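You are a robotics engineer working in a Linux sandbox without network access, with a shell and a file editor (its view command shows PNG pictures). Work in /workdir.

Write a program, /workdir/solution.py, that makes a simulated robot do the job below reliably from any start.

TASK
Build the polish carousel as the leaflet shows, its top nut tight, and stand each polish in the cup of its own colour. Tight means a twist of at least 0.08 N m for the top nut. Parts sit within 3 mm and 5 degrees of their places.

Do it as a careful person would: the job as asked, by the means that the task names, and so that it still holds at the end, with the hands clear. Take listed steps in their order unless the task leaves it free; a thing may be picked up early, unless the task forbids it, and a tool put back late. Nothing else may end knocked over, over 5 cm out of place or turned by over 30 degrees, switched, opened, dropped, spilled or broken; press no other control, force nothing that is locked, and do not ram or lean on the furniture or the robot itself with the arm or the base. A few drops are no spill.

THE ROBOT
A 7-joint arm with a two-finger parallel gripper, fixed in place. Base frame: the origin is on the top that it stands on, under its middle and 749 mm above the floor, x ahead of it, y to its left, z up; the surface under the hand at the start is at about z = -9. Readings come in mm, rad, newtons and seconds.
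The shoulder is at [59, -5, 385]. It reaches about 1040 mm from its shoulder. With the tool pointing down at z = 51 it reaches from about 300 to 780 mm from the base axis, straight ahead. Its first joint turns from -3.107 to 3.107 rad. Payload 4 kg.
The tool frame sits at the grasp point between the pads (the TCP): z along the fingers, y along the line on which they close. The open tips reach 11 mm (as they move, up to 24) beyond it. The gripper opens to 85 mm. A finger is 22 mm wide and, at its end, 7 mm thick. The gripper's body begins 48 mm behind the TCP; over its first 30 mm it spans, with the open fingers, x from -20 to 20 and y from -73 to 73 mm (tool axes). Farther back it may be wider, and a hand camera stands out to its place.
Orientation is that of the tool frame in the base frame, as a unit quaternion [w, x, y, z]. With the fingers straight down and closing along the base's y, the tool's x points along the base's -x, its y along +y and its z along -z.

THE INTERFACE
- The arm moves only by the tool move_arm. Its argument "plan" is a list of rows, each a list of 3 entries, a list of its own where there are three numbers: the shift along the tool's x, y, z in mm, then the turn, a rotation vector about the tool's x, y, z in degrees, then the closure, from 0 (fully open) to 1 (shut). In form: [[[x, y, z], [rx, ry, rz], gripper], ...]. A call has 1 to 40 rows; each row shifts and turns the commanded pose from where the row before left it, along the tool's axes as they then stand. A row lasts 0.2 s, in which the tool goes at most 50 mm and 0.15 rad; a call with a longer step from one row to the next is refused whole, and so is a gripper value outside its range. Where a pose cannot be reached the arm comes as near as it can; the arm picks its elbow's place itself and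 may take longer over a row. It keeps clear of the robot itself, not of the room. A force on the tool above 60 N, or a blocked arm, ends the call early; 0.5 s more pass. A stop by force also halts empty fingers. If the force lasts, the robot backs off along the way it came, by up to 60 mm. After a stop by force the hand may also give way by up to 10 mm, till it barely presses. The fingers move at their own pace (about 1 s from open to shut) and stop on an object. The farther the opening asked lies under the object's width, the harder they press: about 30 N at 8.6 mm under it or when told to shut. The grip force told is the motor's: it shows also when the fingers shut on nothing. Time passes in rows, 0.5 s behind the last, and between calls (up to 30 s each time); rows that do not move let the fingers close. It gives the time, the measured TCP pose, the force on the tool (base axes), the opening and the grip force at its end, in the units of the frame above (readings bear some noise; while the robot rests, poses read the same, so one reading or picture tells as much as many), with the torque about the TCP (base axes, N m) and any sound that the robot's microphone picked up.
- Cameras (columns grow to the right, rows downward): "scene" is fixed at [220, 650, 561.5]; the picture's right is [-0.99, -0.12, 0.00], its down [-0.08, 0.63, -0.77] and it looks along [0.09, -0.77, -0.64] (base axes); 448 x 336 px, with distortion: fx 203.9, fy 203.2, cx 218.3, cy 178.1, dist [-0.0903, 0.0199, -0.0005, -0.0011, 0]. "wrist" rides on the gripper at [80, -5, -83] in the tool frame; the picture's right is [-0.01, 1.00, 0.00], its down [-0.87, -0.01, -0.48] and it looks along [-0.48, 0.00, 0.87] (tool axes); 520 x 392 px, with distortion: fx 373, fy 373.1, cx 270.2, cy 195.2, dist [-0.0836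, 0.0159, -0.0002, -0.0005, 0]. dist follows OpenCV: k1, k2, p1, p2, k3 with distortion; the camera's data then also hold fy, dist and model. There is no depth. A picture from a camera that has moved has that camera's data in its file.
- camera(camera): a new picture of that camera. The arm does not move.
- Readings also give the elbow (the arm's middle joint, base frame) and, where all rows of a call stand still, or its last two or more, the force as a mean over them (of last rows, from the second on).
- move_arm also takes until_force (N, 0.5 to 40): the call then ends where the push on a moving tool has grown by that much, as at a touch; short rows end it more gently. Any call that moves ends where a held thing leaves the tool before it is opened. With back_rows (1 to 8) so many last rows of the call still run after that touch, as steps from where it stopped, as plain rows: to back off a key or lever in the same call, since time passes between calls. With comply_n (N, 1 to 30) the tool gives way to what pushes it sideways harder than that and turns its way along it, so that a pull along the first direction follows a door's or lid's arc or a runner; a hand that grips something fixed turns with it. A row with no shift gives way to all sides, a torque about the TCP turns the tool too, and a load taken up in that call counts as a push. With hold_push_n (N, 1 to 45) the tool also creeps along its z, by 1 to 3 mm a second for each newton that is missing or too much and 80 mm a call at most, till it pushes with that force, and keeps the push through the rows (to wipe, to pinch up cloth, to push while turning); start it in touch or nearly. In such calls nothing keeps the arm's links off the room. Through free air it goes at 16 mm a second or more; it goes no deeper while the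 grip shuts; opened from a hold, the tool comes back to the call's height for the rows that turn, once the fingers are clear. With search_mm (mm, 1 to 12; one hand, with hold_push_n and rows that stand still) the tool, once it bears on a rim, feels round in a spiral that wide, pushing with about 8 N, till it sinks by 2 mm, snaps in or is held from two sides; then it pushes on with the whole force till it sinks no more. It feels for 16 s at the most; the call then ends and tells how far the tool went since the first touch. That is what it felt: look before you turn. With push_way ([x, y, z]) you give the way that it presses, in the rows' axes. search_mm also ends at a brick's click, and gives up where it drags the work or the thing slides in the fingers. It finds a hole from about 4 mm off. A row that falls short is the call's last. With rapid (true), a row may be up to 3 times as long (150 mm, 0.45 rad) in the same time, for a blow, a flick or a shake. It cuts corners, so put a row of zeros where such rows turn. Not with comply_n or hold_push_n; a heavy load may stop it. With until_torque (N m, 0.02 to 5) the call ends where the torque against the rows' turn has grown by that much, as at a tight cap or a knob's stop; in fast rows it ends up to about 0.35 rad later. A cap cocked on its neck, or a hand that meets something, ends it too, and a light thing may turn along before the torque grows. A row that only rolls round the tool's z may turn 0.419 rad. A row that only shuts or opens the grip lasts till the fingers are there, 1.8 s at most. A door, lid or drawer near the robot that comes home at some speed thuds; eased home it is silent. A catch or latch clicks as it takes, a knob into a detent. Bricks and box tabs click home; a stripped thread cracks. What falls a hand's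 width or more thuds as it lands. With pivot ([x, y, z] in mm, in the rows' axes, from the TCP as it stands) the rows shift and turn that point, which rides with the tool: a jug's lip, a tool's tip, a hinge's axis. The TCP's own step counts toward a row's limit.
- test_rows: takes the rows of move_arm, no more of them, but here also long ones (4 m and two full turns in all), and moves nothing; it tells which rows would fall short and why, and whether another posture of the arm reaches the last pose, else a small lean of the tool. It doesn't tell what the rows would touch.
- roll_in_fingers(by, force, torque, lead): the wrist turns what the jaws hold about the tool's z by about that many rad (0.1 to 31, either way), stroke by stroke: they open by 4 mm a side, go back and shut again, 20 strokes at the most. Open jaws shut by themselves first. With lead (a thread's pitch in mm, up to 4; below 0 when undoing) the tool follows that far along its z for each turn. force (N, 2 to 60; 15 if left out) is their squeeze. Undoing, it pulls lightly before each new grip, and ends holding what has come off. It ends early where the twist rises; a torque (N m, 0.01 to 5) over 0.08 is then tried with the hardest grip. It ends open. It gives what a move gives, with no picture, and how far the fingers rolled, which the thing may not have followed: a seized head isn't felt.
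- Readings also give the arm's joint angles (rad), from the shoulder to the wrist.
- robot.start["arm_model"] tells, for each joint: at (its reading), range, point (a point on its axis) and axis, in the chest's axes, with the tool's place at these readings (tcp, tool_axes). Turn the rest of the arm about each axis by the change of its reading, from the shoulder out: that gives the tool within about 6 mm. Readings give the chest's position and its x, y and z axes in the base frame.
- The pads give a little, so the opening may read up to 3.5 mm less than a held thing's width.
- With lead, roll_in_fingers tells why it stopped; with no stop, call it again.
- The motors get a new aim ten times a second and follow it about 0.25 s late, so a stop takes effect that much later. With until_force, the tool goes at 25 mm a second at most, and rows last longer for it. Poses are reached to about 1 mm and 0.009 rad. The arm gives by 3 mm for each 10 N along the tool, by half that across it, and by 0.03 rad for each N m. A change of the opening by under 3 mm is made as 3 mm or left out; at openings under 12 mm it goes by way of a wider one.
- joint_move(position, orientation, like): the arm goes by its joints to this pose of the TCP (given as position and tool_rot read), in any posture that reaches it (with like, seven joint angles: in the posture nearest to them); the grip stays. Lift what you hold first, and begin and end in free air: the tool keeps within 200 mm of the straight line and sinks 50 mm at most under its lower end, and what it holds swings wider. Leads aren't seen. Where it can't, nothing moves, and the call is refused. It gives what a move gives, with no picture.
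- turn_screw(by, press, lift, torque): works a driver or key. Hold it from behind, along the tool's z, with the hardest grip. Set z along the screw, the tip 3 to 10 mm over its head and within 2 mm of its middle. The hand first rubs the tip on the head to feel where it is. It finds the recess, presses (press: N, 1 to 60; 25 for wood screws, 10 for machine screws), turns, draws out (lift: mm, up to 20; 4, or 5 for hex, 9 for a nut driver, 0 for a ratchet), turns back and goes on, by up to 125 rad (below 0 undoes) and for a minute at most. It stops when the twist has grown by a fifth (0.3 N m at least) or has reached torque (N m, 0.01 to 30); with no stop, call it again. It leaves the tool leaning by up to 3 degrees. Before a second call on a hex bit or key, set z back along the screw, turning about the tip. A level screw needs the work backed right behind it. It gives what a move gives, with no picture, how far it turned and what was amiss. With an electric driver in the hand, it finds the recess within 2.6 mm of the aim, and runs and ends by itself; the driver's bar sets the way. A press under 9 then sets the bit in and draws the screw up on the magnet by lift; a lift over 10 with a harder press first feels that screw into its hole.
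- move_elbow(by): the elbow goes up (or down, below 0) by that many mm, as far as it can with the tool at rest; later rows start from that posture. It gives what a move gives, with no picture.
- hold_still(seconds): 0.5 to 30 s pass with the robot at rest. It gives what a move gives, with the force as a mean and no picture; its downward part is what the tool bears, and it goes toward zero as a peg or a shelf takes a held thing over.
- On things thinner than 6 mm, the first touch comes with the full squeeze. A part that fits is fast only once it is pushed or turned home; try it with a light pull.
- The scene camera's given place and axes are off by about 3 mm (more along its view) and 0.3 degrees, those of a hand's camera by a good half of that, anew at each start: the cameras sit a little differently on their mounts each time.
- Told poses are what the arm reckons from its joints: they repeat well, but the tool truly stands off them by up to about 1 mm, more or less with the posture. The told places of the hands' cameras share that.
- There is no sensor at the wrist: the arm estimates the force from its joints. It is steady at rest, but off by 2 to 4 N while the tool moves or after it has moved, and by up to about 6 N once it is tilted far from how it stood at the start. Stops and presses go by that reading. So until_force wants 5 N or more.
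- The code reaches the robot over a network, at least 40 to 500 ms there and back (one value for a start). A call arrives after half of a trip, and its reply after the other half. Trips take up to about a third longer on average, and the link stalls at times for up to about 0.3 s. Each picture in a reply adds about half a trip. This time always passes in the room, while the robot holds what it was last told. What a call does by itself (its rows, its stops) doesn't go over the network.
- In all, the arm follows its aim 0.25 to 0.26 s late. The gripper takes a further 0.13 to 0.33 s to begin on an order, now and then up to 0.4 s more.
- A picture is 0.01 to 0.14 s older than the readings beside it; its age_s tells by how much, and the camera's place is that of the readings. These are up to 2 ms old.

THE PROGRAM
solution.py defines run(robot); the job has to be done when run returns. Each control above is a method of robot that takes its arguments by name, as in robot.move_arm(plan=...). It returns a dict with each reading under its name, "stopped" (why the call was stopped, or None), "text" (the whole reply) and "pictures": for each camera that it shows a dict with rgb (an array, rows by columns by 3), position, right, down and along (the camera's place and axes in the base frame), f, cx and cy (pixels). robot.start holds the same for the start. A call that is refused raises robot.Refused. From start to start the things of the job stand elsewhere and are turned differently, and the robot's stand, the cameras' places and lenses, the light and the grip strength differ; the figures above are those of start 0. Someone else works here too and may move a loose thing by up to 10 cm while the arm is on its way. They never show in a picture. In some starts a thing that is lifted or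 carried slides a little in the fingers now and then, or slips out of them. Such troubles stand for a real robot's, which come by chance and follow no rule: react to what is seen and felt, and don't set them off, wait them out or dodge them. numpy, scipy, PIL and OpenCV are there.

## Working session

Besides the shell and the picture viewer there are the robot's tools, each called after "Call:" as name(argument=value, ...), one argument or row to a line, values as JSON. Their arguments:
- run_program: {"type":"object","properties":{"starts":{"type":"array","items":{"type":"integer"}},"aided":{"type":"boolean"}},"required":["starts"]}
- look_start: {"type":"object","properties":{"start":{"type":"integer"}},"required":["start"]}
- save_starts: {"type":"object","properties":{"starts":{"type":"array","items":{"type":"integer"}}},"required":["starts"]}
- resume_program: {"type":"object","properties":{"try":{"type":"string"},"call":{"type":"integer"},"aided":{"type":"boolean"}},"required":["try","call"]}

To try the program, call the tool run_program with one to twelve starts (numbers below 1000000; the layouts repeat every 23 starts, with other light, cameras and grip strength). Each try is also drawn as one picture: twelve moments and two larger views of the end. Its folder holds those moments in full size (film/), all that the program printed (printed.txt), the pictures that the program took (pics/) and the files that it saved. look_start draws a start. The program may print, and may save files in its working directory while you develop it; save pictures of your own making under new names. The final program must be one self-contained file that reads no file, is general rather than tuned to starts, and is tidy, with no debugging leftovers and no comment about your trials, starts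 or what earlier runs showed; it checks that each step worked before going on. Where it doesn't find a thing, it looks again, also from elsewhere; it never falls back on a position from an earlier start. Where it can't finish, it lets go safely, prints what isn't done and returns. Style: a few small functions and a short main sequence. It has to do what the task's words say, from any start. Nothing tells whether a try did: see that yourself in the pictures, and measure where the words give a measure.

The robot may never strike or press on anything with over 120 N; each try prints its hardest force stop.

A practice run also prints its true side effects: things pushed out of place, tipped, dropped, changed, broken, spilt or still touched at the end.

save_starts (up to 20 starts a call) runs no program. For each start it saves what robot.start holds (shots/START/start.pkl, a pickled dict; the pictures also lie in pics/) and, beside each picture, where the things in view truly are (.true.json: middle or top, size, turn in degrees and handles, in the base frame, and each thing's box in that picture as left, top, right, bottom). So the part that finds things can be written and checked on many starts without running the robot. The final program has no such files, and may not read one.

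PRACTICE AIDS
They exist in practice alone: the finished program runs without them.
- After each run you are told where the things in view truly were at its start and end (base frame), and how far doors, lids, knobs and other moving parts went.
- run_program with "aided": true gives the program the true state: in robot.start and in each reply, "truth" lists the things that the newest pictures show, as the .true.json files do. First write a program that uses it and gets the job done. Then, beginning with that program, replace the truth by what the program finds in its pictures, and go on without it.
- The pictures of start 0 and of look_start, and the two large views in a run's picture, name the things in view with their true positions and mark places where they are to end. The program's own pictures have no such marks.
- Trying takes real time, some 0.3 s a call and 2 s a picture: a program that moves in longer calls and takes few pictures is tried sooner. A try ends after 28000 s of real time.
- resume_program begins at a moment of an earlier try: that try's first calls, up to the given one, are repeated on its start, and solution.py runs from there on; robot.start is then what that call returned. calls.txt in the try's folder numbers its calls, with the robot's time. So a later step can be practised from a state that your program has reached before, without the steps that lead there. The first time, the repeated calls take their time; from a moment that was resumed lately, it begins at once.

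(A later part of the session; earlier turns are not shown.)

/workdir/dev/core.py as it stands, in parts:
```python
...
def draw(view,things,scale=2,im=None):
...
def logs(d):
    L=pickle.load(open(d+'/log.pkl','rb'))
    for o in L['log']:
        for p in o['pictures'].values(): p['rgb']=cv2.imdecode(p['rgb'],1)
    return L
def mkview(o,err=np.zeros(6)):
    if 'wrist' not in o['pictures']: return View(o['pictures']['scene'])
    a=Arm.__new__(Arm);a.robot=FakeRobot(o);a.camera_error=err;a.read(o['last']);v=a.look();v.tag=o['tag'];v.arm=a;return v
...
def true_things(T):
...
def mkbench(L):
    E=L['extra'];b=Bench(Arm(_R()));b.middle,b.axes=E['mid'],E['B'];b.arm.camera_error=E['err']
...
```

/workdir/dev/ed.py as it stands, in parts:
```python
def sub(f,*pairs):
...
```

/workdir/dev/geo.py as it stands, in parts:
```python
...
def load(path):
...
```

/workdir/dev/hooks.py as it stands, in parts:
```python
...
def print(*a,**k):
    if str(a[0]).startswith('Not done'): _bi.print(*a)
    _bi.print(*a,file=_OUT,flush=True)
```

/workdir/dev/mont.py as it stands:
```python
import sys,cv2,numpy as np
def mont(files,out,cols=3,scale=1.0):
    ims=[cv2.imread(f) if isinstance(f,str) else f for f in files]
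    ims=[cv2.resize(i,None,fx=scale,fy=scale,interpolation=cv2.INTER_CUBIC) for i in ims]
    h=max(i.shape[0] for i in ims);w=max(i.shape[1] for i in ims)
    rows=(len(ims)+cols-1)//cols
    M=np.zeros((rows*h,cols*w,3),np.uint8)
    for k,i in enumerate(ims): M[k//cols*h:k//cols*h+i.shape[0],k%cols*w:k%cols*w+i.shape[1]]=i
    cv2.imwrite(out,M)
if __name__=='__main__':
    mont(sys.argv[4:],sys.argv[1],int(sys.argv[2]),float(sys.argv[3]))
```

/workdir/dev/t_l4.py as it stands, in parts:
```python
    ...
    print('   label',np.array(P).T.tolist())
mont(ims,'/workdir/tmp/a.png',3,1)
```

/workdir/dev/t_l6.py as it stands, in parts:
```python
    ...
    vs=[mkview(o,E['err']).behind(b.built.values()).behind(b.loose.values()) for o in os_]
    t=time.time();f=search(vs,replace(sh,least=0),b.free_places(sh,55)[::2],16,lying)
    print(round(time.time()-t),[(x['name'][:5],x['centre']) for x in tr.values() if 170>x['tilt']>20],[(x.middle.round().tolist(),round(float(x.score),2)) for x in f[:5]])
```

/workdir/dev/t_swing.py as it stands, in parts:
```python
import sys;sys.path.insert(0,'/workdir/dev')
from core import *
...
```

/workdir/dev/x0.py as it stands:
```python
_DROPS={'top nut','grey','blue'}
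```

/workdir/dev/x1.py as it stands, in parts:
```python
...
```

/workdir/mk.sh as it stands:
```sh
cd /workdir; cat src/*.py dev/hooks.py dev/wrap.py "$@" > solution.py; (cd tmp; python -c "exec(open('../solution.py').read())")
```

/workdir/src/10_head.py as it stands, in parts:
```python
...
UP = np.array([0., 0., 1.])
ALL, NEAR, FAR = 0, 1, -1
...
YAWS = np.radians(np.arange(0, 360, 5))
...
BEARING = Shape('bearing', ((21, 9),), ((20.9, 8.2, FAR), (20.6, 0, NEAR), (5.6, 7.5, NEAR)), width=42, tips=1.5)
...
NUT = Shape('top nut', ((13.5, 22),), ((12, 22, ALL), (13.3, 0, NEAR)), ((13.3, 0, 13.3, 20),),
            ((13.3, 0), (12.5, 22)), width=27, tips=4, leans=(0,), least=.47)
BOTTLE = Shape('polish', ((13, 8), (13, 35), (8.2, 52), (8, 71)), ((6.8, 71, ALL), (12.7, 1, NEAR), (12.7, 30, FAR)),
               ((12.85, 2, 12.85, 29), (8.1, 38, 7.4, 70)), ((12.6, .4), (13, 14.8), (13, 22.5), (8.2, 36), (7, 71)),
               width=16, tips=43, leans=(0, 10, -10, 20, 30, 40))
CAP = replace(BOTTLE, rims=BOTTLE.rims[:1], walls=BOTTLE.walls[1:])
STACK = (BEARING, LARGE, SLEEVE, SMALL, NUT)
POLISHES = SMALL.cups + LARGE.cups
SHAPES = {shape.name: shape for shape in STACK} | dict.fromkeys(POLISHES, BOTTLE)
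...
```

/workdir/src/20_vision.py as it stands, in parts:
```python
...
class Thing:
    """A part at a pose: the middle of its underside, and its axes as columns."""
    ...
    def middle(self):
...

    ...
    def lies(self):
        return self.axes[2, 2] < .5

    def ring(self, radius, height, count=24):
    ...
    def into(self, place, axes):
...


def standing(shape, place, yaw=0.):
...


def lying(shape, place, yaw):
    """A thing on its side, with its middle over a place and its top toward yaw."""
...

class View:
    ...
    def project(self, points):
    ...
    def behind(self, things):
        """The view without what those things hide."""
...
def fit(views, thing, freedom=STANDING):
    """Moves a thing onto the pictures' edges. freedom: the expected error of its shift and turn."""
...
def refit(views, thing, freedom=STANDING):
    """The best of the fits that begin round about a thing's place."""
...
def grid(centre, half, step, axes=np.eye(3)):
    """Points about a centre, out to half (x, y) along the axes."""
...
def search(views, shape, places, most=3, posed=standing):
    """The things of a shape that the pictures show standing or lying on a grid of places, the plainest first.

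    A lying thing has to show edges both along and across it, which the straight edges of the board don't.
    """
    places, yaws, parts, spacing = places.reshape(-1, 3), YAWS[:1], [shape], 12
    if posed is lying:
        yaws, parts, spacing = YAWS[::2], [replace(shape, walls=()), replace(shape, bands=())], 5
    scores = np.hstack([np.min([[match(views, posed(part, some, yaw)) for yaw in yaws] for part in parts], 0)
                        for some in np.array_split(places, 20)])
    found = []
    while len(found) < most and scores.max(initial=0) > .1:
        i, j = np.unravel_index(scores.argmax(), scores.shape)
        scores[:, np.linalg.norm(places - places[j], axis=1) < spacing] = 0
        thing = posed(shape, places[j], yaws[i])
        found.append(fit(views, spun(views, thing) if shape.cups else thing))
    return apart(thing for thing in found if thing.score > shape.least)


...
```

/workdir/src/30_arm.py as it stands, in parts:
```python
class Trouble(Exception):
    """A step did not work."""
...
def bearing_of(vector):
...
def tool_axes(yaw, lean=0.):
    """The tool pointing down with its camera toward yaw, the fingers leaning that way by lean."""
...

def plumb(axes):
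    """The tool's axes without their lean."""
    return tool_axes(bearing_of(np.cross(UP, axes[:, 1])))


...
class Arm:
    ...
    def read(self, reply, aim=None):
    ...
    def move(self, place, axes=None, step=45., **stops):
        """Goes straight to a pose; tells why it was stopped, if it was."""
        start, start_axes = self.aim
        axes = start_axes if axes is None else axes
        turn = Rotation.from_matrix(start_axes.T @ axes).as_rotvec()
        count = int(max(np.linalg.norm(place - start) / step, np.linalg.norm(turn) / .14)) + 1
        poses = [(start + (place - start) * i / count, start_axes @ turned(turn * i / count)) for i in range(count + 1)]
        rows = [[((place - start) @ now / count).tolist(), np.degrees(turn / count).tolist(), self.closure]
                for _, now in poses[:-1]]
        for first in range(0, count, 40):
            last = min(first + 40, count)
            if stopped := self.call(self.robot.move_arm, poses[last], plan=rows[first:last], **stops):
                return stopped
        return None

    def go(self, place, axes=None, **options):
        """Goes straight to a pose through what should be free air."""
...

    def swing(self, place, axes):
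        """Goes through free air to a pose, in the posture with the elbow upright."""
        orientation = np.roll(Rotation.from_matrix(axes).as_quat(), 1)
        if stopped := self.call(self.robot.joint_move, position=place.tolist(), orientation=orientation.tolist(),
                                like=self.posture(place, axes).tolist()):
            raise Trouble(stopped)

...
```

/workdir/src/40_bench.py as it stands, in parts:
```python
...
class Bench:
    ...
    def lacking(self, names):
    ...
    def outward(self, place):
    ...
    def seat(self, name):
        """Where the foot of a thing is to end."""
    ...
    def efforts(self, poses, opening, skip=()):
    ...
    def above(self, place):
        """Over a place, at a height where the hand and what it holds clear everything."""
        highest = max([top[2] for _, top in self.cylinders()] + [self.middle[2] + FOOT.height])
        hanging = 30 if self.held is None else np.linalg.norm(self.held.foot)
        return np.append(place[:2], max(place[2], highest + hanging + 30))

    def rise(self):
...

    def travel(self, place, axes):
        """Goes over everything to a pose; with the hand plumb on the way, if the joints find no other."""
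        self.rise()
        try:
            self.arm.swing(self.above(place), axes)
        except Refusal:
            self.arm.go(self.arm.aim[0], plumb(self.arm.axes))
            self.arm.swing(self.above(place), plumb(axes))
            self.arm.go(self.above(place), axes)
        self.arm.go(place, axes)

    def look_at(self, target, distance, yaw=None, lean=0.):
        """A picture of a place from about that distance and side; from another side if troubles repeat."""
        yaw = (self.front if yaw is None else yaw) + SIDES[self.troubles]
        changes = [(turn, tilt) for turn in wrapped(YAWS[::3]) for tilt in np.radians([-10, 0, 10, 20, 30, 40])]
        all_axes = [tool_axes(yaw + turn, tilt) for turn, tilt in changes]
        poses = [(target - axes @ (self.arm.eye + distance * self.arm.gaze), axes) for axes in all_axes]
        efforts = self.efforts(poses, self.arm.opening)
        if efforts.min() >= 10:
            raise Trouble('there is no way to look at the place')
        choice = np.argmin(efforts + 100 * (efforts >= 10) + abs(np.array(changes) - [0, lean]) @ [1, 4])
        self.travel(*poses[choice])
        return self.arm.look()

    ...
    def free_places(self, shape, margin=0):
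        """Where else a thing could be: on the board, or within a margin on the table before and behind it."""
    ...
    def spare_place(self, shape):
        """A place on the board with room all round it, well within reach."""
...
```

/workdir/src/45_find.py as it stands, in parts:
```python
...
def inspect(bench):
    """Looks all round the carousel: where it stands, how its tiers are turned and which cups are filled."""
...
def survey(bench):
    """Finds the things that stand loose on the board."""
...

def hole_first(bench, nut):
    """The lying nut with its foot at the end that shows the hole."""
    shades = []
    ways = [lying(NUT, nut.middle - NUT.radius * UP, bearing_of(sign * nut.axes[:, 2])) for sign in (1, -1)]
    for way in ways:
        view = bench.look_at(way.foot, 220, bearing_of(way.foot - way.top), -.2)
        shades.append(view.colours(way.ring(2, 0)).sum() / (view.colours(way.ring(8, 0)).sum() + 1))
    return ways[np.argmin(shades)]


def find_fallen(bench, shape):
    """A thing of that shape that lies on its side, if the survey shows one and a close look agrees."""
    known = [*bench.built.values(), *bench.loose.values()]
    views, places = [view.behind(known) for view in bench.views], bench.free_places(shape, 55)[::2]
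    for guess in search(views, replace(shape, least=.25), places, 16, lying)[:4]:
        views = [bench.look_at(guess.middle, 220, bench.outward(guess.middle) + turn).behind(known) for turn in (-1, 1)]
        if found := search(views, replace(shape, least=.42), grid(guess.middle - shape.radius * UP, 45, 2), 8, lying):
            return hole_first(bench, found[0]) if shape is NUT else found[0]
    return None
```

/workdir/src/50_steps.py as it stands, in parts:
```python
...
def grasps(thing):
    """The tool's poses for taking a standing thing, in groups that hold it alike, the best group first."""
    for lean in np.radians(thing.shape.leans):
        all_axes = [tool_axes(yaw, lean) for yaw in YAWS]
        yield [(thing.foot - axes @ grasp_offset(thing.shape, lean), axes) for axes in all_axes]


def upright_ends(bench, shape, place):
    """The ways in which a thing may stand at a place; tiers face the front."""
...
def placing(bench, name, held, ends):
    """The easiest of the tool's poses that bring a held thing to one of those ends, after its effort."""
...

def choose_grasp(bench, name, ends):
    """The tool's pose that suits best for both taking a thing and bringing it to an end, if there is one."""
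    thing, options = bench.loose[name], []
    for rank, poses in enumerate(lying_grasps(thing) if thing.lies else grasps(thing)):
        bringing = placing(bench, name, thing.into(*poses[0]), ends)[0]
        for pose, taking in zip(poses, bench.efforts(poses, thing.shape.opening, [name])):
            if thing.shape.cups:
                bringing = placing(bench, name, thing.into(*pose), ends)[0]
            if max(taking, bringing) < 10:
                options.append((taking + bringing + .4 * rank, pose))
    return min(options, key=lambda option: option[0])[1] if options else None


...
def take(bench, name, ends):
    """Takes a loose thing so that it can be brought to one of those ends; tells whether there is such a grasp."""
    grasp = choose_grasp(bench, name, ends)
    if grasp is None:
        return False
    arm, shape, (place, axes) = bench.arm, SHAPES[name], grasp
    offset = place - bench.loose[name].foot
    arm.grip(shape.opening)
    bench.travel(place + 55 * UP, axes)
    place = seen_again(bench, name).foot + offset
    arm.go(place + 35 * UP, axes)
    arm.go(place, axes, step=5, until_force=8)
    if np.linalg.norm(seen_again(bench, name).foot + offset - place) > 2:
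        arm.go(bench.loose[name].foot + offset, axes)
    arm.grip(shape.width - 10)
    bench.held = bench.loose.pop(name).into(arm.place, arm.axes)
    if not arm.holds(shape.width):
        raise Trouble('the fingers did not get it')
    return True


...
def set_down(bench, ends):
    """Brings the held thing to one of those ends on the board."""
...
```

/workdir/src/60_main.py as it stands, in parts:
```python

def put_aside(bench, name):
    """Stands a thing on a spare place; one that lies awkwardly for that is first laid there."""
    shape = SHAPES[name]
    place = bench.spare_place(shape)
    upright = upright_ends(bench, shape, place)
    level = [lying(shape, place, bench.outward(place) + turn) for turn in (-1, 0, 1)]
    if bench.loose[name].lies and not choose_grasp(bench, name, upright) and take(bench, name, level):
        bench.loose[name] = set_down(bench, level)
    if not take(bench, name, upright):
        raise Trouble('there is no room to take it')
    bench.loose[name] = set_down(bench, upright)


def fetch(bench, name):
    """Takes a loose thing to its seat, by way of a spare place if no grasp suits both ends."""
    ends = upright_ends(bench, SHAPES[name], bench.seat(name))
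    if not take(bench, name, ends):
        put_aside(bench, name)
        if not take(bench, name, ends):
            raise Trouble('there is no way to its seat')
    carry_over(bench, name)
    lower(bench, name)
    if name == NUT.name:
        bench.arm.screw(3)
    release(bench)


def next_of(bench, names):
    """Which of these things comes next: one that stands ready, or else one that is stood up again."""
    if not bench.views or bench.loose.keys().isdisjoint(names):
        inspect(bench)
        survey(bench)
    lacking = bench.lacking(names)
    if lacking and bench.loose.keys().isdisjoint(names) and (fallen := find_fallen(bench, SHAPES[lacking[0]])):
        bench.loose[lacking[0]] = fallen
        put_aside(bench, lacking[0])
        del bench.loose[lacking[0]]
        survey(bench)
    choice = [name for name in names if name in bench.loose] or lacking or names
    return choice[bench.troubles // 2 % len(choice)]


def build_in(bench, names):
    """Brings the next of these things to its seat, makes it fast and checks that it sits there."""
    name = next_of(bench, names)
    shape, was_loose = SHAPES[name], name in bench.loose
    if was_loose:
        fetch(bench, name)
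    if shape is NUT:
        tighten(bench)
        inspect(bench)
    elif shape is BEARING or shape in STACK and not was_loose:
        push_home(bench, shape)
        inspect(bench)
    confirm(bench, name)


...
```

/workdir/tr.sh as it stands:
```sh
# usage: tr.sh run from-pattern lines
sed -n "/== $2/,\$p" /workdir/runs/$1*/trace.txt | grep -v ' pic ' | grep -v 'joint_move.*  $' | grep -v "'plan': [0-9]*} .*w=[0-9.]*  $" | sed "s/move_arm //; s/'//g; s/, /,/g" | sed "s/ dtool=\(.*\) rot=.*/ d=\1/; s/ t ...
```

```bash
cd /workdir && for r in 107 110 112; do echo $r; grep 'TRUE top nut\|== take top\|== find_fallen\|== set_down\|== tighten' runs/028_start$r/trace.txt | head -14 | tr '\n' ' ' | sed 's/  */ /g'; echo; done; cat > dev/t_n.py <<'E'
import sys;sys.path.insert(0,'/workdir/dev')
from core import *
ims=[]
for d,c in (('runs/028_start107',[446,76,20]),('runs/028_start112',[671,-99,15]),('runs/028_start110',None)):
    L=logs(d);lg=L['log'];E=L['extra'];sv=[o for o in lg if o['tag']=='survey']
    if c is None: f=[o for o in lg if o['tag']=='take top nut'][2]['fits'][0];c=f[1]+11*f[2][:,2]
    c=np.array(c,float)
    for k in (1,2):
        vs=[mkview(o,E['err']) for o in sv[7*k:7*k+7]];g=grid(np.r_[c[:2],E['mid'][2]],15,2.5)
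        print(d[-3:],k,[[round(x.score,2) for x in search(vs,s,g,4,p)] for s,p in((replace(NUT,least=0),standing),(replace(NUT,least=0),lying),(replace(NUT,least=0,rims=((13,22,ALL),(12.5,0,NEAR),(4.5,22,ALL))),standing))])
        for v in vs[:2]: ims.append(cv2.getRectSubPix(draw(v,[],3),(300,260),tuple(map(float,v.project(c)*3))))
mont(ims,'/workdir/tmp/a.png',4,1)
E
python dev/t_n.py
```

```text
107
== take top nut == find_fallen == tighten == find_fallen == tighten == find_fallen == tighten == find_fallen == tighten 
110
== take top nut == find_fallen == tighten == find_fallen == take top nut == set_down == take top nut == find_fallen == take top nut == set_down == take top nut == tighten == find_fallen == set_down 
112
== take top nut == find_fallen == tighten == find_fallen == tighten == find_fallen == tighten == find_fallen == tighten 
107 1 [[np.float64(0.31)], [np.float64(0.28)], [np.float64(0.56)]]
107 2 [[np.float64(0.41)], [np.float64(0.33)], [np.float64(0.61)]]
112 1 [[np.float64(0.38)], [np.float64(0.3)], [np.float64(0.52)]]
112 2 [[np.float64(0.33)], [np.float64(0.36)], [np.float64(0.54)]]
110 1 [[np.float64(0.26)], [np.float64(0.58)], [np.float64(0.27)]]
110 2 [[np.float64(0.32)], [np.float64(0.52)], [np.float64(0.27)]]
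```

View /workdir/tmp/a.png

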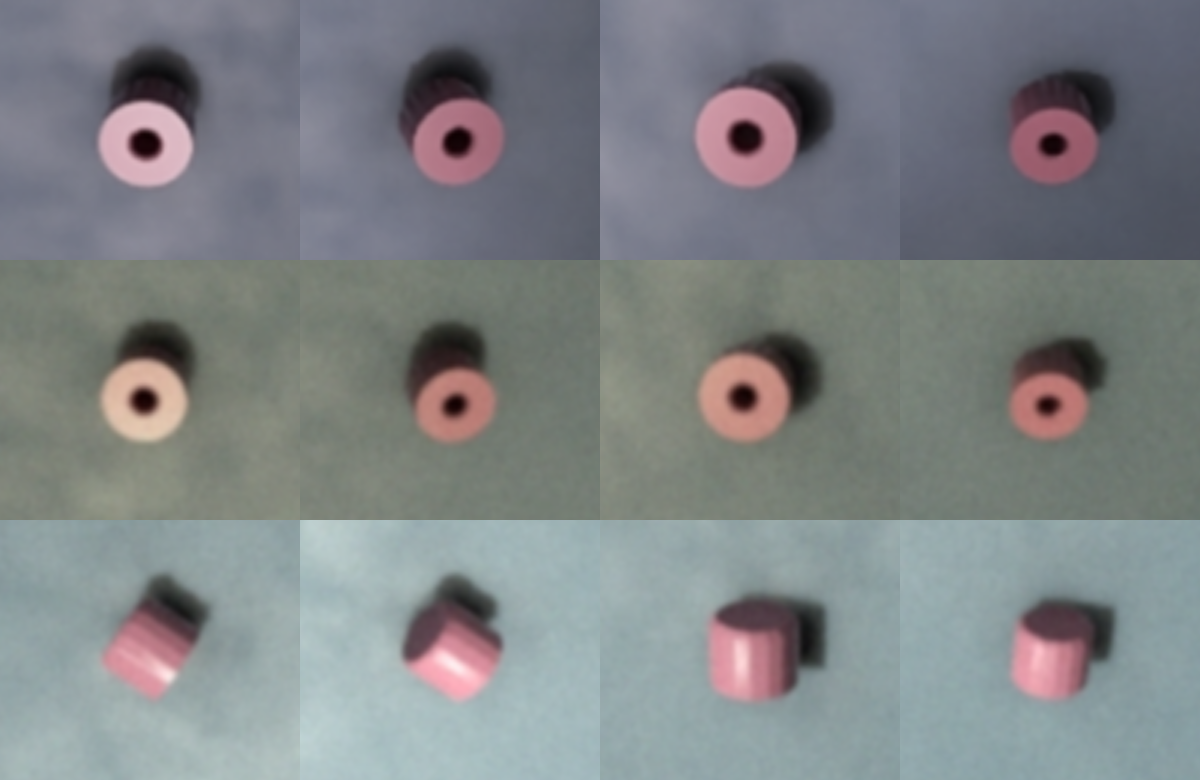

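```bash
cd /workdir && python - <<'E'
import sys;sys.path.insert(0,'dev')
from ed import sub
sub('src/10_head.py',"STACK = (BEARING","UPTURNED_NUT = replace(NUT, rims=((13.4, 22, ALL), (12.5, 0, NEAR), (4.5, 22, ALL)), leans=(64, 55, 72, 45))\nSTACK = (BEARING")
sub('src/20_vision.py','''        return self.axes[2, 2] < .5
''','''        return abs(self.axes[2, 2]) < .5

    @property
    def upturned(self):
        return self.axes[2, 2] < -.5
''')
sub('src/30_arm.py','''def plumb(axes):
    """The tool's axes without their lean."""
    return tool_axes(bearing_of(np.cross(UP, axes[:, 1])))
''','''def straightened(axes, most=0.):
    """The tool's axes with no more than that lean."""
    return tool_axes(bearing_of(np.cross(UP, axes[:, 1])), np.clip(np.arcsin(axes[2, 0]), -most, most))
''','''    def swing(self, place, axes):''','''    def lean_to(self, axes):
        if np.linalg.norm(axes - self.aim[1]) > .1:
            self.go(self.aim[0], axes)

    def swing(self, place, axes):''')
s=open('src/40_bench.py').read()
a=s.index('    def travel(');b=s.index('    def look_at(')
s=s[:a]+'''    def swing_over(self, place, axes, lean):
        self.arm.lean_to(straightened(self.arm.aim[1], lean))
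        self.arm.swing(self.above(place), straightened(axes, lean))
        self.arm.lean_to(axes)

    def travel(self, place, axes):
        """Goes over everything to a pose. The hand leans little on the way, since a level hand swings low."""
        self.rise()
        try:
            self.swing_over(place, axes, .55)
        except Refusal:
            self.swing_over(place, axes, 0.)
        self.arm.go(place, axes)

'''+s[b:]
open('src/40_bench.py','w').write(s)
sub('src/40_bench.py',"highest + hanging + 30","highest + hanging + 45")
s=open('src/45_find.py').read()
s=s[:s.index('def hole_first(')]+'''def find_fallen(bench, shape):
    """A thing of that shape that stands on its head or lies on its side, if there is one."""
    known = [*bench.built.values(), *bench.loose.values()]
    views, places = [view.behind(known) for view in bench.views], bench.free_places(shape, 55)
    if shape is NUT and (found := search(views, UPTURNED_NUT, places)):
        return Thing(NUT, found[0].top, tool_axes(0.))
    for guess in search(views, replace(shape, least=.25), places[::2], 16, lying)[:4]:
        views = [bench.look_at(guess.middle, 220, bench.outward(guess.middle) + turn).behind(known) for turn in (-1, 1)]
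        if found := search(views, replace(shape, least=.42), grid(guess.middle - shape.radius * UP, 45, 2), 8, lying):
            return found[0]
    return None
'''
open('src/45_find.py','w').write(s)
sub('src/50_steps.py',
'''    """The tool's poses for taking a standing thing, in groups that hold it alike, the best group first."""
''','''    """The tool's poses for taking a standing thing, in groups that hold it alike, the best group first."""
    if thing.upturned:
        thing = standing(UPTURNED_NUT, thing.top)
''',
"def choose_grasp(bench, name, ends):","def choose_grasp(bench, name, thing, ends):",
"    thing, options = bench.loose[name], []\n","    options = []\n",
"    grasp = choose_grasp(bench, name, ends)\n","    grasp = choose_grasp(bench, name, bench.loose[name], ends)\n",
"    offset = place - bench.loose[name].foot\n","    offset = place - bench.loose[name].foot\n    if bench.loose[name].upturned:\n        bench.loose[name].axes = straightened(axes)\n")
s=open('src/60_main.py').read()
a=s.index('def put_aside(');b=s.index('def fetch(')
s=s[:a]+'''def put_aside(bench, name):
    """Stands a thing on a spare place; a fallen one that no single grasp can stand up is first laid there."""
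    thing, place = bench.loose[name], bench.spare_place(SHAPES[name])
    upright = upright_ends(bench, thing.shape, place)
    if thing.upturned or thing.lies and not choose_grasp(bench, name, thing, upright):
        level = [lying(thing.shape, place, yaw) for yaw in YAWS[::6]]
        level = [end for end in level if choose_grasp(bench, name, end, upright)] or level
        if take(bench, name, level):
            bench.loose[name] = set_down(bench, level)
    if not take(bench, name, upright):
        raise Trouble('there is no room to take it')
    bench.loose[name] = set_down(bench, upright)


'''+s[b:]
a=s.index('def next_of(');b=s.index('def build_in(')
s=s[:a]+'''def stand_up(bench, names):
    """If none of these things stands ready, stands up one that has fallen over."""
    for _ in range(2):
        if not bench.loose.keys().isdisjoint(names) or not (fallen := find_fallen(bench, SHAPES[names[0]])):
            return
        bench.loose[names[0]] = fallen
        put_aside(bench, names[0])
        del bench.loose[names[0]]
        survey(bench)


def next_of(bench, names):
    """Which of these things comes next; another one, if troubles repeat."""
    if not bench.views or bench.loose.keys().isdisjoint(names):
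        inspect(bench)
        survey(bench)
    if lacking := bench.lacking(names):
        stand_up(bench, lacking)
    choice = [name for name in names if name in bench.loose] or lacking or names
    return choice[bench.troubles // 2 % len(choice)]


'''+s[b:]
open('src/60_main.py','w').write(s)
sub('dev/hooks.py',"    if str(a[0]).startswith('Not done'): _bi.print(*a)","    if str(a[0]).startswith(('Not done','build_in: there')): _bi.print(*a)")
E
cat > dev/t_n.py <<'E'
import sys;sys.path.insert(0,'/workdir/dev')
from core import *
import itertools
for d,c in (('runs/028_start107',[446,76,20]),('runs/028_start112',[671,-99,15])):
    L=logs(d);lg=L['log'];E=L['extra'];sv=[o for o in lg if o['tag']=='survey']
    for k in (1,2,3):
        vs=[mkview(o,E['err']) for o in sv[7*k:7*k+7]];g=grid(np.r_[c[:2],E['mid'][2]],15,2.5)
        print(d[-3:],k,[round(float(x.score),2) for x in search(vs,UPTURNED_NUT,g)],end=' ')
L=logs('runs/028_start110');lg=L['log'];E=L['extra'];f=[o for o in lg if o['tag']=='take top nut'][2]['fits'][0];t=Thing(NUT,f[1],f[2])
print([round(float(o['fits'][0][3]),2) for o in lg if o['tag']=='take top nut'])
ff=[o for o in lg if o['tag']=='find_fallen' and o['n']<330];V=[[mkview(o,E['err']) for o in ff[k:k+2]] for k in (0,8)]
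print([round(float(refit(v,t).score),2) for v in V]);R=[]
for r0,r1,w0,w1 in itertools.product((13.3,13.6),(12,12.5,13),(13.1,13.5),(12.6,13,13.4)):
    s=replace(NUT,bands=((r0,0),(r1,22)),walls=((w0,0,w1,20),));R.append([np.mean([fit(v,replace(t,shape=s)).score for v in V]),r0,r1,w0,w1])
print(np.array(sorted(R)[::-1][:4]))
print([[ (x.middle.round(),round(float(x.score),2)) for x in search(v,replace(NUT,least=0),grid(t.middle-13.5*UP,45,2),8,lying)] for v in V])
E
python dev/t_n.py; cat dev/t_feas.py
```

```text
107 1 [0.69] 107 2 [0.75] 107 3 [0.76] 112 1 [0.65] 112 2 [0.65] 112 3 [0.69] [0.45, 0.4, 0.61, 0.6, 0.63, 0.53, 0.54, 0.4]
[0.0, 0.58]
[[ 0.31 13.6  13.   13.5  13.4 ]
 [ 0.31 13.3  13.   13.5  13.4 ]
 [ 0.31 13.6  12.5  13.5  13.4 ]
 [ 0.31 13.3  12.5  13.5  13.4 ]]
[[], [(array([642., -29.,  21.]), 0.58), (array([662., -17.,  21.]), 0.18)]]
import sys;sys.path.insert(0,'/workdir/dev')
from core import *
b=mkbench(logs('runs/024_start105'));t=time.time()
print(choose_grasp(b,'pink',b.seat('pink')),time.time()-t);sp=b.spare_place(BOTTLE);print(sp,choose_grasp(b,'pink',sp))
b.loose['large tier']=Thing(LARGE,b.spare_place(LARGE),np.eye(3));b.built={'foot':b.built['foot']};print(b.loose['large tier'].foot,choose_grasp(b,'large tier',b.seat('large tier')))
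```

```bash
cd /workdir && sed -i 's/replace(shape, bands=())\], 5/replace(shape, bands=())], 7/' src/20_vision.py && sed -i 's/places\[::2\], 16, lying/places[::2], 50, lying/' src/45_find.py && cat > dev/t_n.py <<'E'
import sys;sys.path.insert(0,'/workdir/dev')
from core import *
L=logs('runs/028_start110');lg=L['log'];E=L['extra'];sv=[o for o in lg if o['tag']=='survey']
for k in (1,2):
    os_=sv[7*k:7*k+7];tr={t['name']:t for o in sv[:7*k+7] for t in o['truth']}
    b=mkbench(L);b.built={n:t for n,t in b.built.items() if n not in POLISHES and n!='top nut'};b.loose={n:t for n,t in true_things(tr).items() if t.shape is BOTTLE}
    vs=[mkview(o,E['err']).behind(b.built.values()).behind(b.loose.values()) for o in os_]
    for most in (16,50):
        f=search(vs,replace(NUT,least=0),b.free_places(NUT,55)[::2],most,lying);print(k,most,[(((x.middle-b.middle)@b.axes).round().tolist(),round(float(x.score),2)) for x in f[:6]])
E
cat > dev/t_feas.py <<'E'
import sys;sys.path.insert(0,'/workdir/dev')
from core import *
for d in sorted(glob.glob('runs/02[57]*')+glob.glob('runs/018*')):
    L=logs(d);E=L['extra'];os_=[o for o in L['log'] if o['tag']=='survey'][:7]
    b=mkbench(L);b.built={'foot':b.built['foot']};b.loose={};it=iter(os_);b.look_at=lambda *a:mkview(next(it),E['err']);survey(b);out=[]
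    for n,s in SHAPES.items():
        ends=upright_ends(b,s,b.seat(n));g=choose_grasp(b,n,b.loose[n],ends)
        if g is None: out.append(f'{n} NONE')
        else:
            e=b.efforts([g],s.opening,[n])[0],placing(b,n,b.loose[n].into(*g),ends)[0]
            if max(e)>2.5: out.append(f'{n} {e[0]:.1f}/{e[1]:.1f}')
        del b.loose[n];b.built[n]=ends[0]
    print(d[-3:],out)
E
python dev/t_n.py & python dev/t_feas.py; wait
```

```text
1 16 [([-54.0, -174.0, 2.0], 0.53), ([54.0, -175.0, 2.0], 0.38), ([-379.0, -176.0, 2.0], 0.36), ([28.0, 211.0, 2.0], 0.34), ([-23.0, -192.0, 2.0], 0.32), ([-240.0, 44.0, 14.0], 0.31)]
1 50 [([-54.0, -174.0, 2.0], 0.53), ([26.0, -174.0, 2.0], 0.43), ([-250.0, -168.0, 14.0], 0.41), ([54.0, -175.0, 2.0], 0.38), ([-379.0, -176.0, 2.0], 0.36), ([368.0, -149.0, 14.0], 0.36)]
2 16 [([-237.0, 50.0, 14.0], 0.65), ([31.0, 213.0, 2.0], 0.39), ([386.0, -192.0, 2.0], 0.37), ([383.0, -146.0, 14.0], 0.35), ([-253.0, 210.0, 2.0], 0.34), ([-360.0, 176.0, 2.0], 0.28)]
2 50 [([-237.0, 50.0, 14.0], 0.65), ([31.0, 213.0, 2.0], 0.39), ([386.0, -192.0, 2.0], 0.37), ([-161.0, 214.0, 2.0], 0.36), ([383.0, -146.0, 14.0], 0.35), ([-253.0, 210.0, 2.0], 0.34)]
105 ['red 2.3/2.9', 'pink NONE', 'teal 0.1/3.2']
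106 []
107 ['teal 0.9/3.4']
108 []
109 ['blue 0.3/2.8']
110 []
111 []
112 []
113 ['blue 0.0/2.7', 'green 1.5/3.7']
114 ['yellow 0.7/3.3']
115 []
116 []
117 []
118 []
103 ['purple 0.0/3.1']
104 ['yellow 0.0/2.7']
```

```bash
cd /workdir && sed -i 's/replace(shape, bands=())\], 7/replace(shape, bands=())], 5/' src/20_vision.py && python dev/t_n.py | grep ' 50 ' && sh mk.sh dev/x0.py dev/x1.py && echo built
```

```text
1 50 [([-54.0, -174.0, 2.0], 0.53), ([26.0, -174.0, 2.0], 0.43), ([-250.0, -168.0, 14.0], 0.41), ([54.0, -175.0, 2.0], 0.38), ([-379.0, -176.0, 2.0], 0.36), ([368.0, -149.0, 14.0], 0.36)]
2 50 [([-237.0, 50.0, 14.0], 0.65), ([27.0, 210.0, 2.0], 0.38), ([386.0, -192.0, 2.0], 0.37), ([-161.0, 214.0, 2.0], 0.36), ([383.0, -146.0, 14.0], 0.35), ([-253.0, 210.0, 2.0], 0.34)]
built
```

```bash
cd /workdir && python - <<'E'
import sys;sys.path.insert(0,'dev')
from ed import sub
sub('src/20_vision.py',
"    places, yaws, parts, spacing = places.reshape(-1, 3), YAWS[:1], [shape], 12\n","    places, yaws, parts = places.reshape(-1, 3), YAWS[:1], [shape]\n",
"        yaws, parts, spacing = YAWS[::2], [replace(shape, walls=()), replace(shape, bands=())], 5\n","        yaws, parts = YAWS[::2], [replace(shape, walls=()), replace(shape, bands=())]\n",
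"        scores[:, np.linalg.norm(places - places[j], axis=1) < spacing] = 0\n","        scores[np.ix_(np.cos(yaws - yaws[i]) > .7, np.linalg.norm(places - places[j], axis=1) < 12)] = 0\n")
sub('dev/t_l6.py',"[::2],16,lying","[::2],50,lying","f[:5]","f[:3]")
E
python dev/t_n.py | grep ' 50 ' & python dev/t_l6.py; wait; sh mk.sh dev/x0.py dev/x1.py && echo built
```

```text
1 50 [([-237.0, 50.0, 14.0], 0.58), ([-54.0, -174.0, 2.0], 0.53), ([54.0, -175.0, 2.0], 0.38), ([31.0, 215.0, 2.0], 0.37), ([-379.0, -175.0, 2.0], 0.36), ([368.0, -149.0, 14.0], 0.36)]
2 50 [([-237.0, 50.0, 14.0], 0.65), ([40.0, 212.0, 2.0], 0.48), ([386.0, -192.0, 2.0], 0.39), ([380.0, -146.0, 14.0], 0.37), ([-161.0, 214.0, 2.0], 0.36), ([-253.0, 211.0, 2.0], 0.34)]
64 [('teal ', [270.0, 602.0, 23.0])] [([270.0, 602.0, 24.0], 0.62), ([630.0, 271.0, 24.0], 0.45), ([299.0, 584.0, 24.0], 0.41)]
60 [('teal ', [270.0, 602.0, 23.0])] [([270.0, 602.0, 24.0], 0.62), ([674.0, 128.0, 12.0], 0.39), ([627.0, 290.0, 24.0], 0.35)]
64 [('teal ', [270.0, 602.0, 23.0]), ('gold ', [399.0, 641.0, 23.0])] [([270.0, 602.0, 24.0], 0.64), ([400.0, 642.0, 24.0], 0.57), ([391.0, 609.0, 24.0], 0.42)]
62 [('grey ', [441.0, 245.0, 17.0])] [([441.0, 245.0, 17.0], 0.59), ([471.0, 262.0, 17.0], 0.39), ([556.0, 351.0, 5.0], 0.31)]
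29 [('space', [619.0, -73.0, 20.0])] [([618.0, -73.0, 21.0], 0.59), ([567.0, -7.0, 21.0], 0.36), ([591.0, 67.0, 21.0], 0.34)]
61 [('grey ', [451.0, 224.0, 17.0]), ('brown', [382.0, 315.0, 17.0])] [([382.0, 315.0, 17.0], 0.59), ([410.0, 334.0, 17.0], 0.45), ([449.0, 225.0, 17.0], 0.4)]
built
```

Call:
run_program(
  starts=[107,110],
  aided=true,
)

```text
start 107: the program ran to its end; ended at 3038 s after 1262 calls; force stops 0; side effects: none; picture: runs/029_start107/film.png
truly, at the start (base frame, mm): bronze bearing middle [591.0, -1.0, 13.0], turned -158.0 degrees; spacer sleeve middle [556.0, 70.0, 26.0], turned -137.0 degrees; red display polish middle [380.0, 532.0, 44.0], turned 73.0 degrees; orange display polish middle [533.0, 481.0, 44.0], turned 54.0 degrees; yellow display polish middle [403.0, 649.0, 44.0], turned 155.0 degrees; green display polish middle [375.0, 462.0, 44.0], turned 165.0 degrees; teal display polish middle [505.0, 658.0, 44.0], turned -180.0 degrees; blue display polish middle [454.0, 491.0, 44.0], turned -175.0 degrees; purple display polish middle [375.0, 601.0, 44.0], turned 138.0 degrees; pink display polish middle [467.0, 546.0, 44.0], turned 76.0 degrees; large tier middle [417.0, 47.0, 22.0], turned 120.0 degrees; white display polish middle [508.0, 599.0, 44.0], turned -9.0 degrees; grey display polish middle [312.0, 565.0, 44.0], turned -169.0 degrees; black display polish middle [322.0, 463.0, 44.0], turned -106.0 degrees; brown display polish middle [430.0, 619.0, 44.0], turned 169.0 degrees; gold display polish middle [551.0, 533.0, 44.0], turned -94.0 degrees
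truly, at the end (base frame, mm): red display polish middle [520.0, 326.0, 74.0], turned 26.0 degrees; orange display polish middle [505.0, 269.0, 74.0], turned -28.0 degrees; yellow display polish middle [454.0, 239.0, 74.0], turned -169.0 degrees; green display polish middle [397.0, 254.0, 74.0], turned 159.0 degrees; teal display polish middle [367.0, 304.0, 74.0], turned 129.0 degrees; blue display polish middle [381.0, 361.0, 74.0], turned 175.0 degrees; purple display polish middle [432.0, 391.0, 74.0], turned 179.0 degrees; pink display polish middle [490.0, 377.0, 74.0], turned 69.0 degrees; large tier middle [443.0, 315.0, 47.0], turned 98.0 degrees; white display polish middle [483.0, 322.0, 134.0], turned -29.0 degrees; grey display polish middle [462.0, 280.0, 134.0], turned 96.0 degrees; black display polish middle [415.0, 286.0, 134.0], turned -109.0 degrees; brown display polish middle [401.0, 313.0, 124.0], turned 29.0 degrees; gold display polish middle [449.0, 341.0, 135.0], turned -41.0 degrees; small tier middle [443.0, 315.0, 107.0], turned 99.0 degrees; top nut middle [443.0, 315.0, 132.0], turned 121.0 degrees
#160 take sleeve: it is not where it was
#247 carry_over top nut: DROP
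#470 carry_over grey: DROP
#573 carry_over blue: DROP
#978 confirm gold: it is not in its seat
#1049 confirm gold: it is not in its seat
#1120 confirm brown: it is not in its seat
#1191 confirm brown: it is not in its seat
#1262 confirm gold: it is not in its seat
Not done: gold, brown.

start 110: the program ran to its end; ended at 3029 s after 1254 calls; force stops 0; side effects: none; picture: runs/029_start110/film.png
truly, at the start (base frame, mm): bronze bearing middle [795.0, 26.0, 11.0], turned -51.0 degrees; spacer sleeve middle [749.0, 58.0, 24.0], turned 8.0 degrees; red display polish middle [282.0, 167.0, 42.0], turned 29.0 degrees; orange display polish middle [378.0, 385.0, 42.0], turned -177.0 degrees; yellow display polish middle [248.0, 279.0, 42.0], turned 81.0 degrees; green display polish middle [289.0, 433.0, 42.0], turned 122.0 degrees; teal display polish middle [336.0, 348.0, 42.0], turned -54.0 degrees; blue display polish middle [267.0, 352.0, 42.0], turned 98.0 degrees; purple display polish middle [423.0, 347.0, 42.0], turned -37.0 degrees; pink display polish middle [258.0, 234.0, 42.0], turned -58.0 degrees; large tier middle [661.0, -43.0, 20.0], turned 166.0 degrees; white display polish middle [325.0, 409.0, 42.0], turned 53.0 degrees; grey display polish middle [224.0, 362.0, 42.0], turned 36.0 degrees; black display polish middle [312.0, 252.0, 42.0], turned -78.0 degrees; brown display polish middle [346.0, 309.0, 42.0], turned 2.0 degrees; gold display polish middle [333.0, 217.0, 42.0], turned 138.0 degrees
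truly, at the end (base frame, mm): spacer sleeve middle [486.0, 162.0, 75.0], turned 26.0 degrees; red display polish middle [540.0, 216.0, 72.0], turned 32.0 degrees; orange display polish middle [562.0, 162.0, 72.0], turned 134.0 degrees; teal display polish middle [433.0, 107.0, 72.0], turned 124.0 degrees; blue display polish middle [237.0, 414.0, 19.0], turned -2.0 degrees; purple display polish middle [431.0, 215.0, 72.0], turned 56.0 degrees; pink display polish middle [485.0, 239.0, 72.0], turned -34.0 degrees; large tier middle [486.0, 161.0, 45.0], turned 136.0 degrees; white display polish middle [506.0, 196.0, 132.0], turned -35.0 degrees; grey display polish middle [525.0, 153.0, 132.0], turned -50.0 degrees; black display polish middle [489.0, 122.0, 132.0], turned 178.0 degrees; brown display polish middle [449.0, 146.0, 132.0], turned -45.0 degrees; gold display polish middle [460.0, 192.0, 132.0], turned 15.0 degrees; small tier middle [486.0, 161.0, 105.0], turned 148.0 degrees; top nut middle [486.0, 161.0, 130.0], turned 22.0 degrees; carousel foot middle [486.0, 161.0, 69.0], turned 141.0 degrees
#206 carry_over top nut: DROP
#438 carry_over grey: DROP
#541 carry_over blue: DROP
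#695 take grey: stopped in row 7: the force on the tool changed by as much as was asked; the commanded pos
#838 take blue: stopped in row 8: the force on the tool changed by as much as was asked; the commanded pos
#884 take blue: stopped in row 7: the force on the tool changed by as much as was asked; the commanded pos
#930 take blue: stopped in row 7: the force on the tool changed by as much as was asked; the commanded pos
#976 take blue: stopped in row 7: the force on the tool changed by as much as was asked; the commanded pos
#1022 take blue: stopped in row 7: the force on the tool changed by as much as was asked; the commanded pos
#1068 take blue: stopped in row 7: the force on the tool changed by as much as was asked; the commanded pos
#1114 take blue: stopped in row 7: the force on the tool changed by as much as was asked; the commanded pos
#1160 take blue: stopped in row 8: the force on the tool changed by as much as was asked; the commanded pos
#1206 take blue: stopped in row 7: the force on the tool changed by as much as was asked; the commanded pos
#1252 take blue: stopped in row 8: the force on the tool changed by as much as was asked; the commanded pos
Not done: blue.
#204 carry_over top nut heard thud
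```

```bash
cd /workdir && f(){ sed "s/move_arm //; s/'//g; s/, /,/g; s/ t=[0-9.]*//; s/ Mz=[-0-9.]*//; s/ dtool=.*//" | cut -c1-150; }; n=$(grep -n 'TRUE \(gold\|brown\).*tilt [0-9][0-9]' runs/029_start107/trace.txt | head -1 | cut -d: -f1); sed -n "$((n-34)),$((n+2))p" runs/029_start107/trace.txt | grep -v ' pic \|refit' | f; echo 110; awk '/#68[7-9] |#83[0-2] /{p=1} /#696 |#839 /{p=0} p' runs/029_start110/trace.txt | grep -v ' pic ' | f; python -c "
import pickle
for r in (107,110):
    E=pickle.load(open(f'runs/029_start{r}/log.pkl','rb'))['extra'];print(E['mid'],E['B'][:2,0])"
```

```text
  #817 {plan: 3} p=[616.7,242.8,244.3] F=[-2.5,-0.1,3.7] w=85.1  
  #818 joint_move {like: [0.87,0.75,0.0,1.29,-0.0,1.11,-1.02]} p=[426.5,432.9,243.8] F=[-1.8,-0.9,3.9] w=85.1  
  #819 {plan: 3} p=[426.1,432.3,146.1] F=[-2.3,-1.5,2.6] w=85.1  
  #821 {plan: 3} p=[426.0,432.8,244.0] F=[-1.2,-0.9,2.6] w=85.1  
  #822 joint_move {like: [0.83,0.75,0.0,1.29,-0.0,1.11,1.02]} p=[441.2,420.0,243.7] F=[-1.8,-0.1,1.9] w=85.1  
  #823 {plan: 3} p=[442.1,418.9,146.3] F=[-0.9,-2.1,2.6] w=85.1  
== take blue
  #825 {plan: 1} p=[441.9,419.0,146.1] F=[-1.0,-2.0,2.7] w=30.3  
  #826 {plan: 3} p=[441.5,419.4,244.4] F=[-1.5,0.1,3.6] w=30.3  
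  #827 joint_move {like: [0.93,0.98,0.0,0.84,0.14,1.58,0.49]} p=[438.1,434.0,243.8] F=[-1.9,-1.2,2.6] w=30.3  
  #828 {plan: 4} p=[439.2,435.5,93.8] F=[0.3,-2.7,4.5] w=30.3  
  #830 {plan: 1} p=[439.8,435.7,73.1] F=[0.2,-1.1,3.0] w=30.3  
  #831 {plan: 8,until_force: 8} p=[439.4,435.2,38.8] F=[-1.4,-1.6,3.0] w=30.3  
  #833 {plan: 1} p=[439.3,435.0,38.5] F=[-1.5,-1.7,3.0] w=15.5  
== set_down
  #834 {plan: 5} p=[439.7,434.0,261.8] F=[-1.1,-0.7,1.4] w=15.5  
  #835 joint_move {like: [0.1,0.71,0.0,1.34,0.12,1.37,0.38]} p=[531.1,9.3,261.6] F=[-0.8,-1.2,3.9] w=15.5  
  #836 {plan: 5} p=[531.2,9.3,60.5] F=[-1.2,-0.2,1.9] w=15.5  
  #837 {plan: 9,until_force: 8} p=[531.2,9.1,38.3] F=[-2.3,-2.2,7.1] w=15.5  
== release
  #838 {plan: 1} p=[531.3,9.1,38.2] F=[-1.7,-2.0,3.3] w=30.3  
  #839 {plan: 4} p=[530.6,8.9,91.8] F=[0.1,-2.4,4.7] w=30.3  
== take blue
  #840 {plan: 1} p=[530.7,8.9,92.0] F=[0.5,-2.0,4.7] w=30.3  
  #841 {plan: 4} p=[530.6,9.4,244.8] F=[-0.4,-1.2,1.3] w=30.3  
  #842 joint_move {like: [-0.12,0.41,0.0,1.99,-0.36,0.53,-2.21]} p=[517.7,1.8,243.5] F=[-2.4,-2.9,3.8] w=30.3  
  #843 {plan: 4} p=[517.8,2.1,94.0] F=[0.0,-1.5,6.0] w=30.3  
      TRUE blue [540.0,14.0,21.0] d 442 tilt 90
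      TRUE brown [401.0,312.0,125.0] d 25 tilt 72
      TRUE gold [449.0,341.0,135.0] d 15 tilt 28
110
  #687 {plan: 3} p=[255.3,397.7,147.3] F=[1.6,1.9,-1.2] w=85.0  
== take grey
  #689 {plan: 1} p=[255.3,397.6,147.6] F=[1.5,1.9,-1.4] w=30.4  
  #690 {plan: 3} p=[255.7,398.1,243.9] F=[3.5,-0.7,-1.3] w=30.4  
  #691 joint_move {like: [1.26,0.87,0.0,1.14,0.12,1.56,0.24]} p=[238.7,442.7,242.3] F=[1.6,-1.6,-0.1] w=30.4  
  #692 {plan: 4} p=[238.4,442.1,91.4] F=[0.6,0.0,-0.8] w=30.4  
    refit polish S s=0.54 at=[235.4,380.9,20.3]
  #694 {plan: 1} p=[237.9,444.1,71.5] F=[0.6,-1.0,-0.2] w=30.4  
  #695 {plan: 8,until_force: 8} p=[237.6,444.2,50.7] F=[1.7,-1.7,0.7] w=30.4 stopped in row 7: TOUCH 
TROUBLE stopped in row 7: the force on the tool changed by as much as was asked; the commanded pose now lies on the rows line,as far along as the tool
build_in: stopped in row 7: the force on the tool changed by as much as was asked; the commanded pose now lies on the rows line,as far along as the to
== let_go
  #830 {plan: 3} p=[256.2,397.9,148.4] F=[-0.4,-0.2,-0.6] w=85.0  
== take blue
  #832 {plan: 1} p=[256.2,397.8,148.3] F=[-0.5,-0.3,-0.5] w=30.8  
  #833 {plan: 3} p=[256.9,397.5,243.3] F=[1.6,-0.2,-1.4] w=30.8  
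  #834 joint_move {like: [1.25,0.88,0.0,1.13,0.1,1.58,0.21]} p=[241.7,442.5,242.0] F=[2.7,-0.3,-0.7] w=30.8  
  #835 {plan: 4} p=[241.6,443.9,93.0] F=[1.3,-2.5,-2.7] w=30.8  
    refit polish S s=0.51 at=[235.3,380.8,20.3]
  #837 {plan: 1} p=[241.1,445.1,72.8] F=[2.0,0.6,0.3] w=30.8  
  #838 {plan: 8,until_force: 8} p=[241.1,444.8,50.7] F=[1.7,-1.9,1.1] w=30.8 stopped in row 8: TOUCH 
TROUBLE stopped in row 8: the force on the tool changed by as much as was asked; the commanded pose now lies on the rows line,as far along as the tool
build_in: stopped in row 8: the force on the tool changed by as much as was asked; the commanded pose now lies on the rows line,as far along as the to
== let_go
[441.22876881 307.56653519   8.66044872] [-0.0784591   0.99691733]
[489.46727814 159.51734586   7.26044872] [-0.77714596  0.62932039]
```

```bash
cd /workdir && python - <<'E'
import sys;sys.path.insert(0,'/workdir/dev')
from core import *
L=logs('runs/029_start107');ix=[]
for i,o in enumerate(L['log']):
    if 770<o['n']<850:
        print(i,o['n'],o['tag'],[(t['name'][:5],t['centre'],t['tilt']) for t in o['truth'] if t['name'][:4] in('gold','brow','blue')])
E
grep '#829 ' -A2 runs/029_start107/trace.txt | cut -c1-160
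```

```text
168 771 carry_over grey [('blue ', [440.0, 445.0, 22.0], 90), ('brown', [408.0, 335.0, 134.0], 0), ('gold ', [451.0, 356.0, 134.0], 0)]
169 777 confirm grey [('blue ', [440.0, 445.0, 22.0], 90), ('brown', [407.0, 335.0, 134.0], 0), ('gold ', [450.0, 356.0, 134.0], 0)]
170 782 inspect [('blue ', [440.0, 445.0, 22.0], 90), ('brown', [407.0, 335.0, 134.0], 0), ('gold ', [450.0, 356.0, 134.0], 0)]
171 785 inspect [('blue ', [440.0, 445.0, 22.0], 90), ('brown', [407.0, 335.0, 134.0], 0), ('gold ', [450.0, 356.0, 134.0], 0)]
172 788 inspect [('blue ', [440.0, 445.0, 22.0], 90), ('brown', [407.0, 335.0, 134.0], 0), ('gold ', [450.0, 356.0, 134.0], 0)]
173 791 survey [('blue ', [440.0, 445.0, 22.0], 90), ('brown', [407.0, 335.0, 134.0], 0), ('gold ', [450.0, 356.0, 134.0], 0)]
174 794 survey [('blue ', [440.0, 445.0, 22.0], 90), ('brown', [407.0, 335.0, 134.0], 0), ('gold ', [450.0, 356.0, 134.0], 0)]
175 797 survey [('blue ', [440.0, 445.0, 22.0], 90), ('brown', [407.0, 335.0, 134.0], 0), ('gold ', [450.0, 356.0, 134.0], 0)]
176 800 survey [('blue ', [440.0, 445.0, 22.0], 90), ('brown', [407.0, 335.0, 134.0], 0), ('gold ', [450.0, 356.0, 134.0], 0)]
177 803 survey [('blue ', [440.0, 445.0, 22.0], 90), ('brown', [407.0, 335.0, 134.0], 0), ('gold ', [450.0, 356.0, 134.0], 0)]
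178 806 survey [('blue ', [440.0, 445.0, 22.0], 90), ('brown', [407.0, 335.0, 134.0], 0), ('gold ', [450.0, 356.0, 134.0], 0)]
179 809 survey [('blue ', [440.0, 445.0, 22.0], 90), ('brown', [407.0, 335.0, 134.0], 0), ('gold ', [450.0, 356.0, 134.0], 0)]
180 812 find_fallen [('blue ', [440.0, 445.0, 22.0], 90), ('brown', [407.0, 335.0, 134.0], 0), ('gold ', [450.0, 356.0, 134.0], 0)]
181 816 find_fallen [('blue ', [440.0, 445.0, 22.0], 90), ('brown', [407.0, 335.0, 134.0], 0), ('gold ', [450.0, 356.0, 134.0], 0)]
182 820 find_fallen [('blue ', [440.0, 445.0, 22.0], 90), ('brown', [407.0, 335.0, 134.0], 0), ('gold ', [450.0, 356.0, 134.0], 0)]
183 824 find_fallen [('blue ', [440.0, 445.0, 22.0], 90), ('brown', [407.0, 335.0, 134.0], 0), ('gold ', [450.0, 356.0, 134.0], 0)]
184 829 take blue [('blue ', [440.0, 445.0, 22.0], 90), ('brown', [407.0, 335.0, 134.0], 0), ('gold ', [450.0, 356.0, 134.0], 0)]
185 832 take blue [('blue ', [440.0, 445.0, 22.0], 90), ('brown', [407.0, 335.0, 134.0], 0), ('gold ', [450.0, 356.0, 134.0], 0)]
186 844 take blue [('blue ', [540.0, 14.0, 21.0], 90), ('brown', [401.0, 312.0, 125.0], 72), ('gold ', [449.0, 341.0, 135.0], 28)]
187 847 take blue [('blue ', [540.0, 14.0, 21.0], 90), ('brown', [401.0, 312.0, 125.0], 72), ('gold ', [449.0, 341.0, 135.0], 28)]
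  #829 pic 184 wrist
    refit polish S s=0.42 at=[445.2, 480.3, 21.7] dtool=[0.3, 0.4, -0.1] rot=[0.0, 0.0, 0.1] local=[64.5, 0.3, 55.6]
  #830 move_arm {'plan': 1} t=1862.4 p=[439.8, 435.7, 73.1] F=[0.2, -1.1, 3.0] Mz=-0.07 w=30.3  
```

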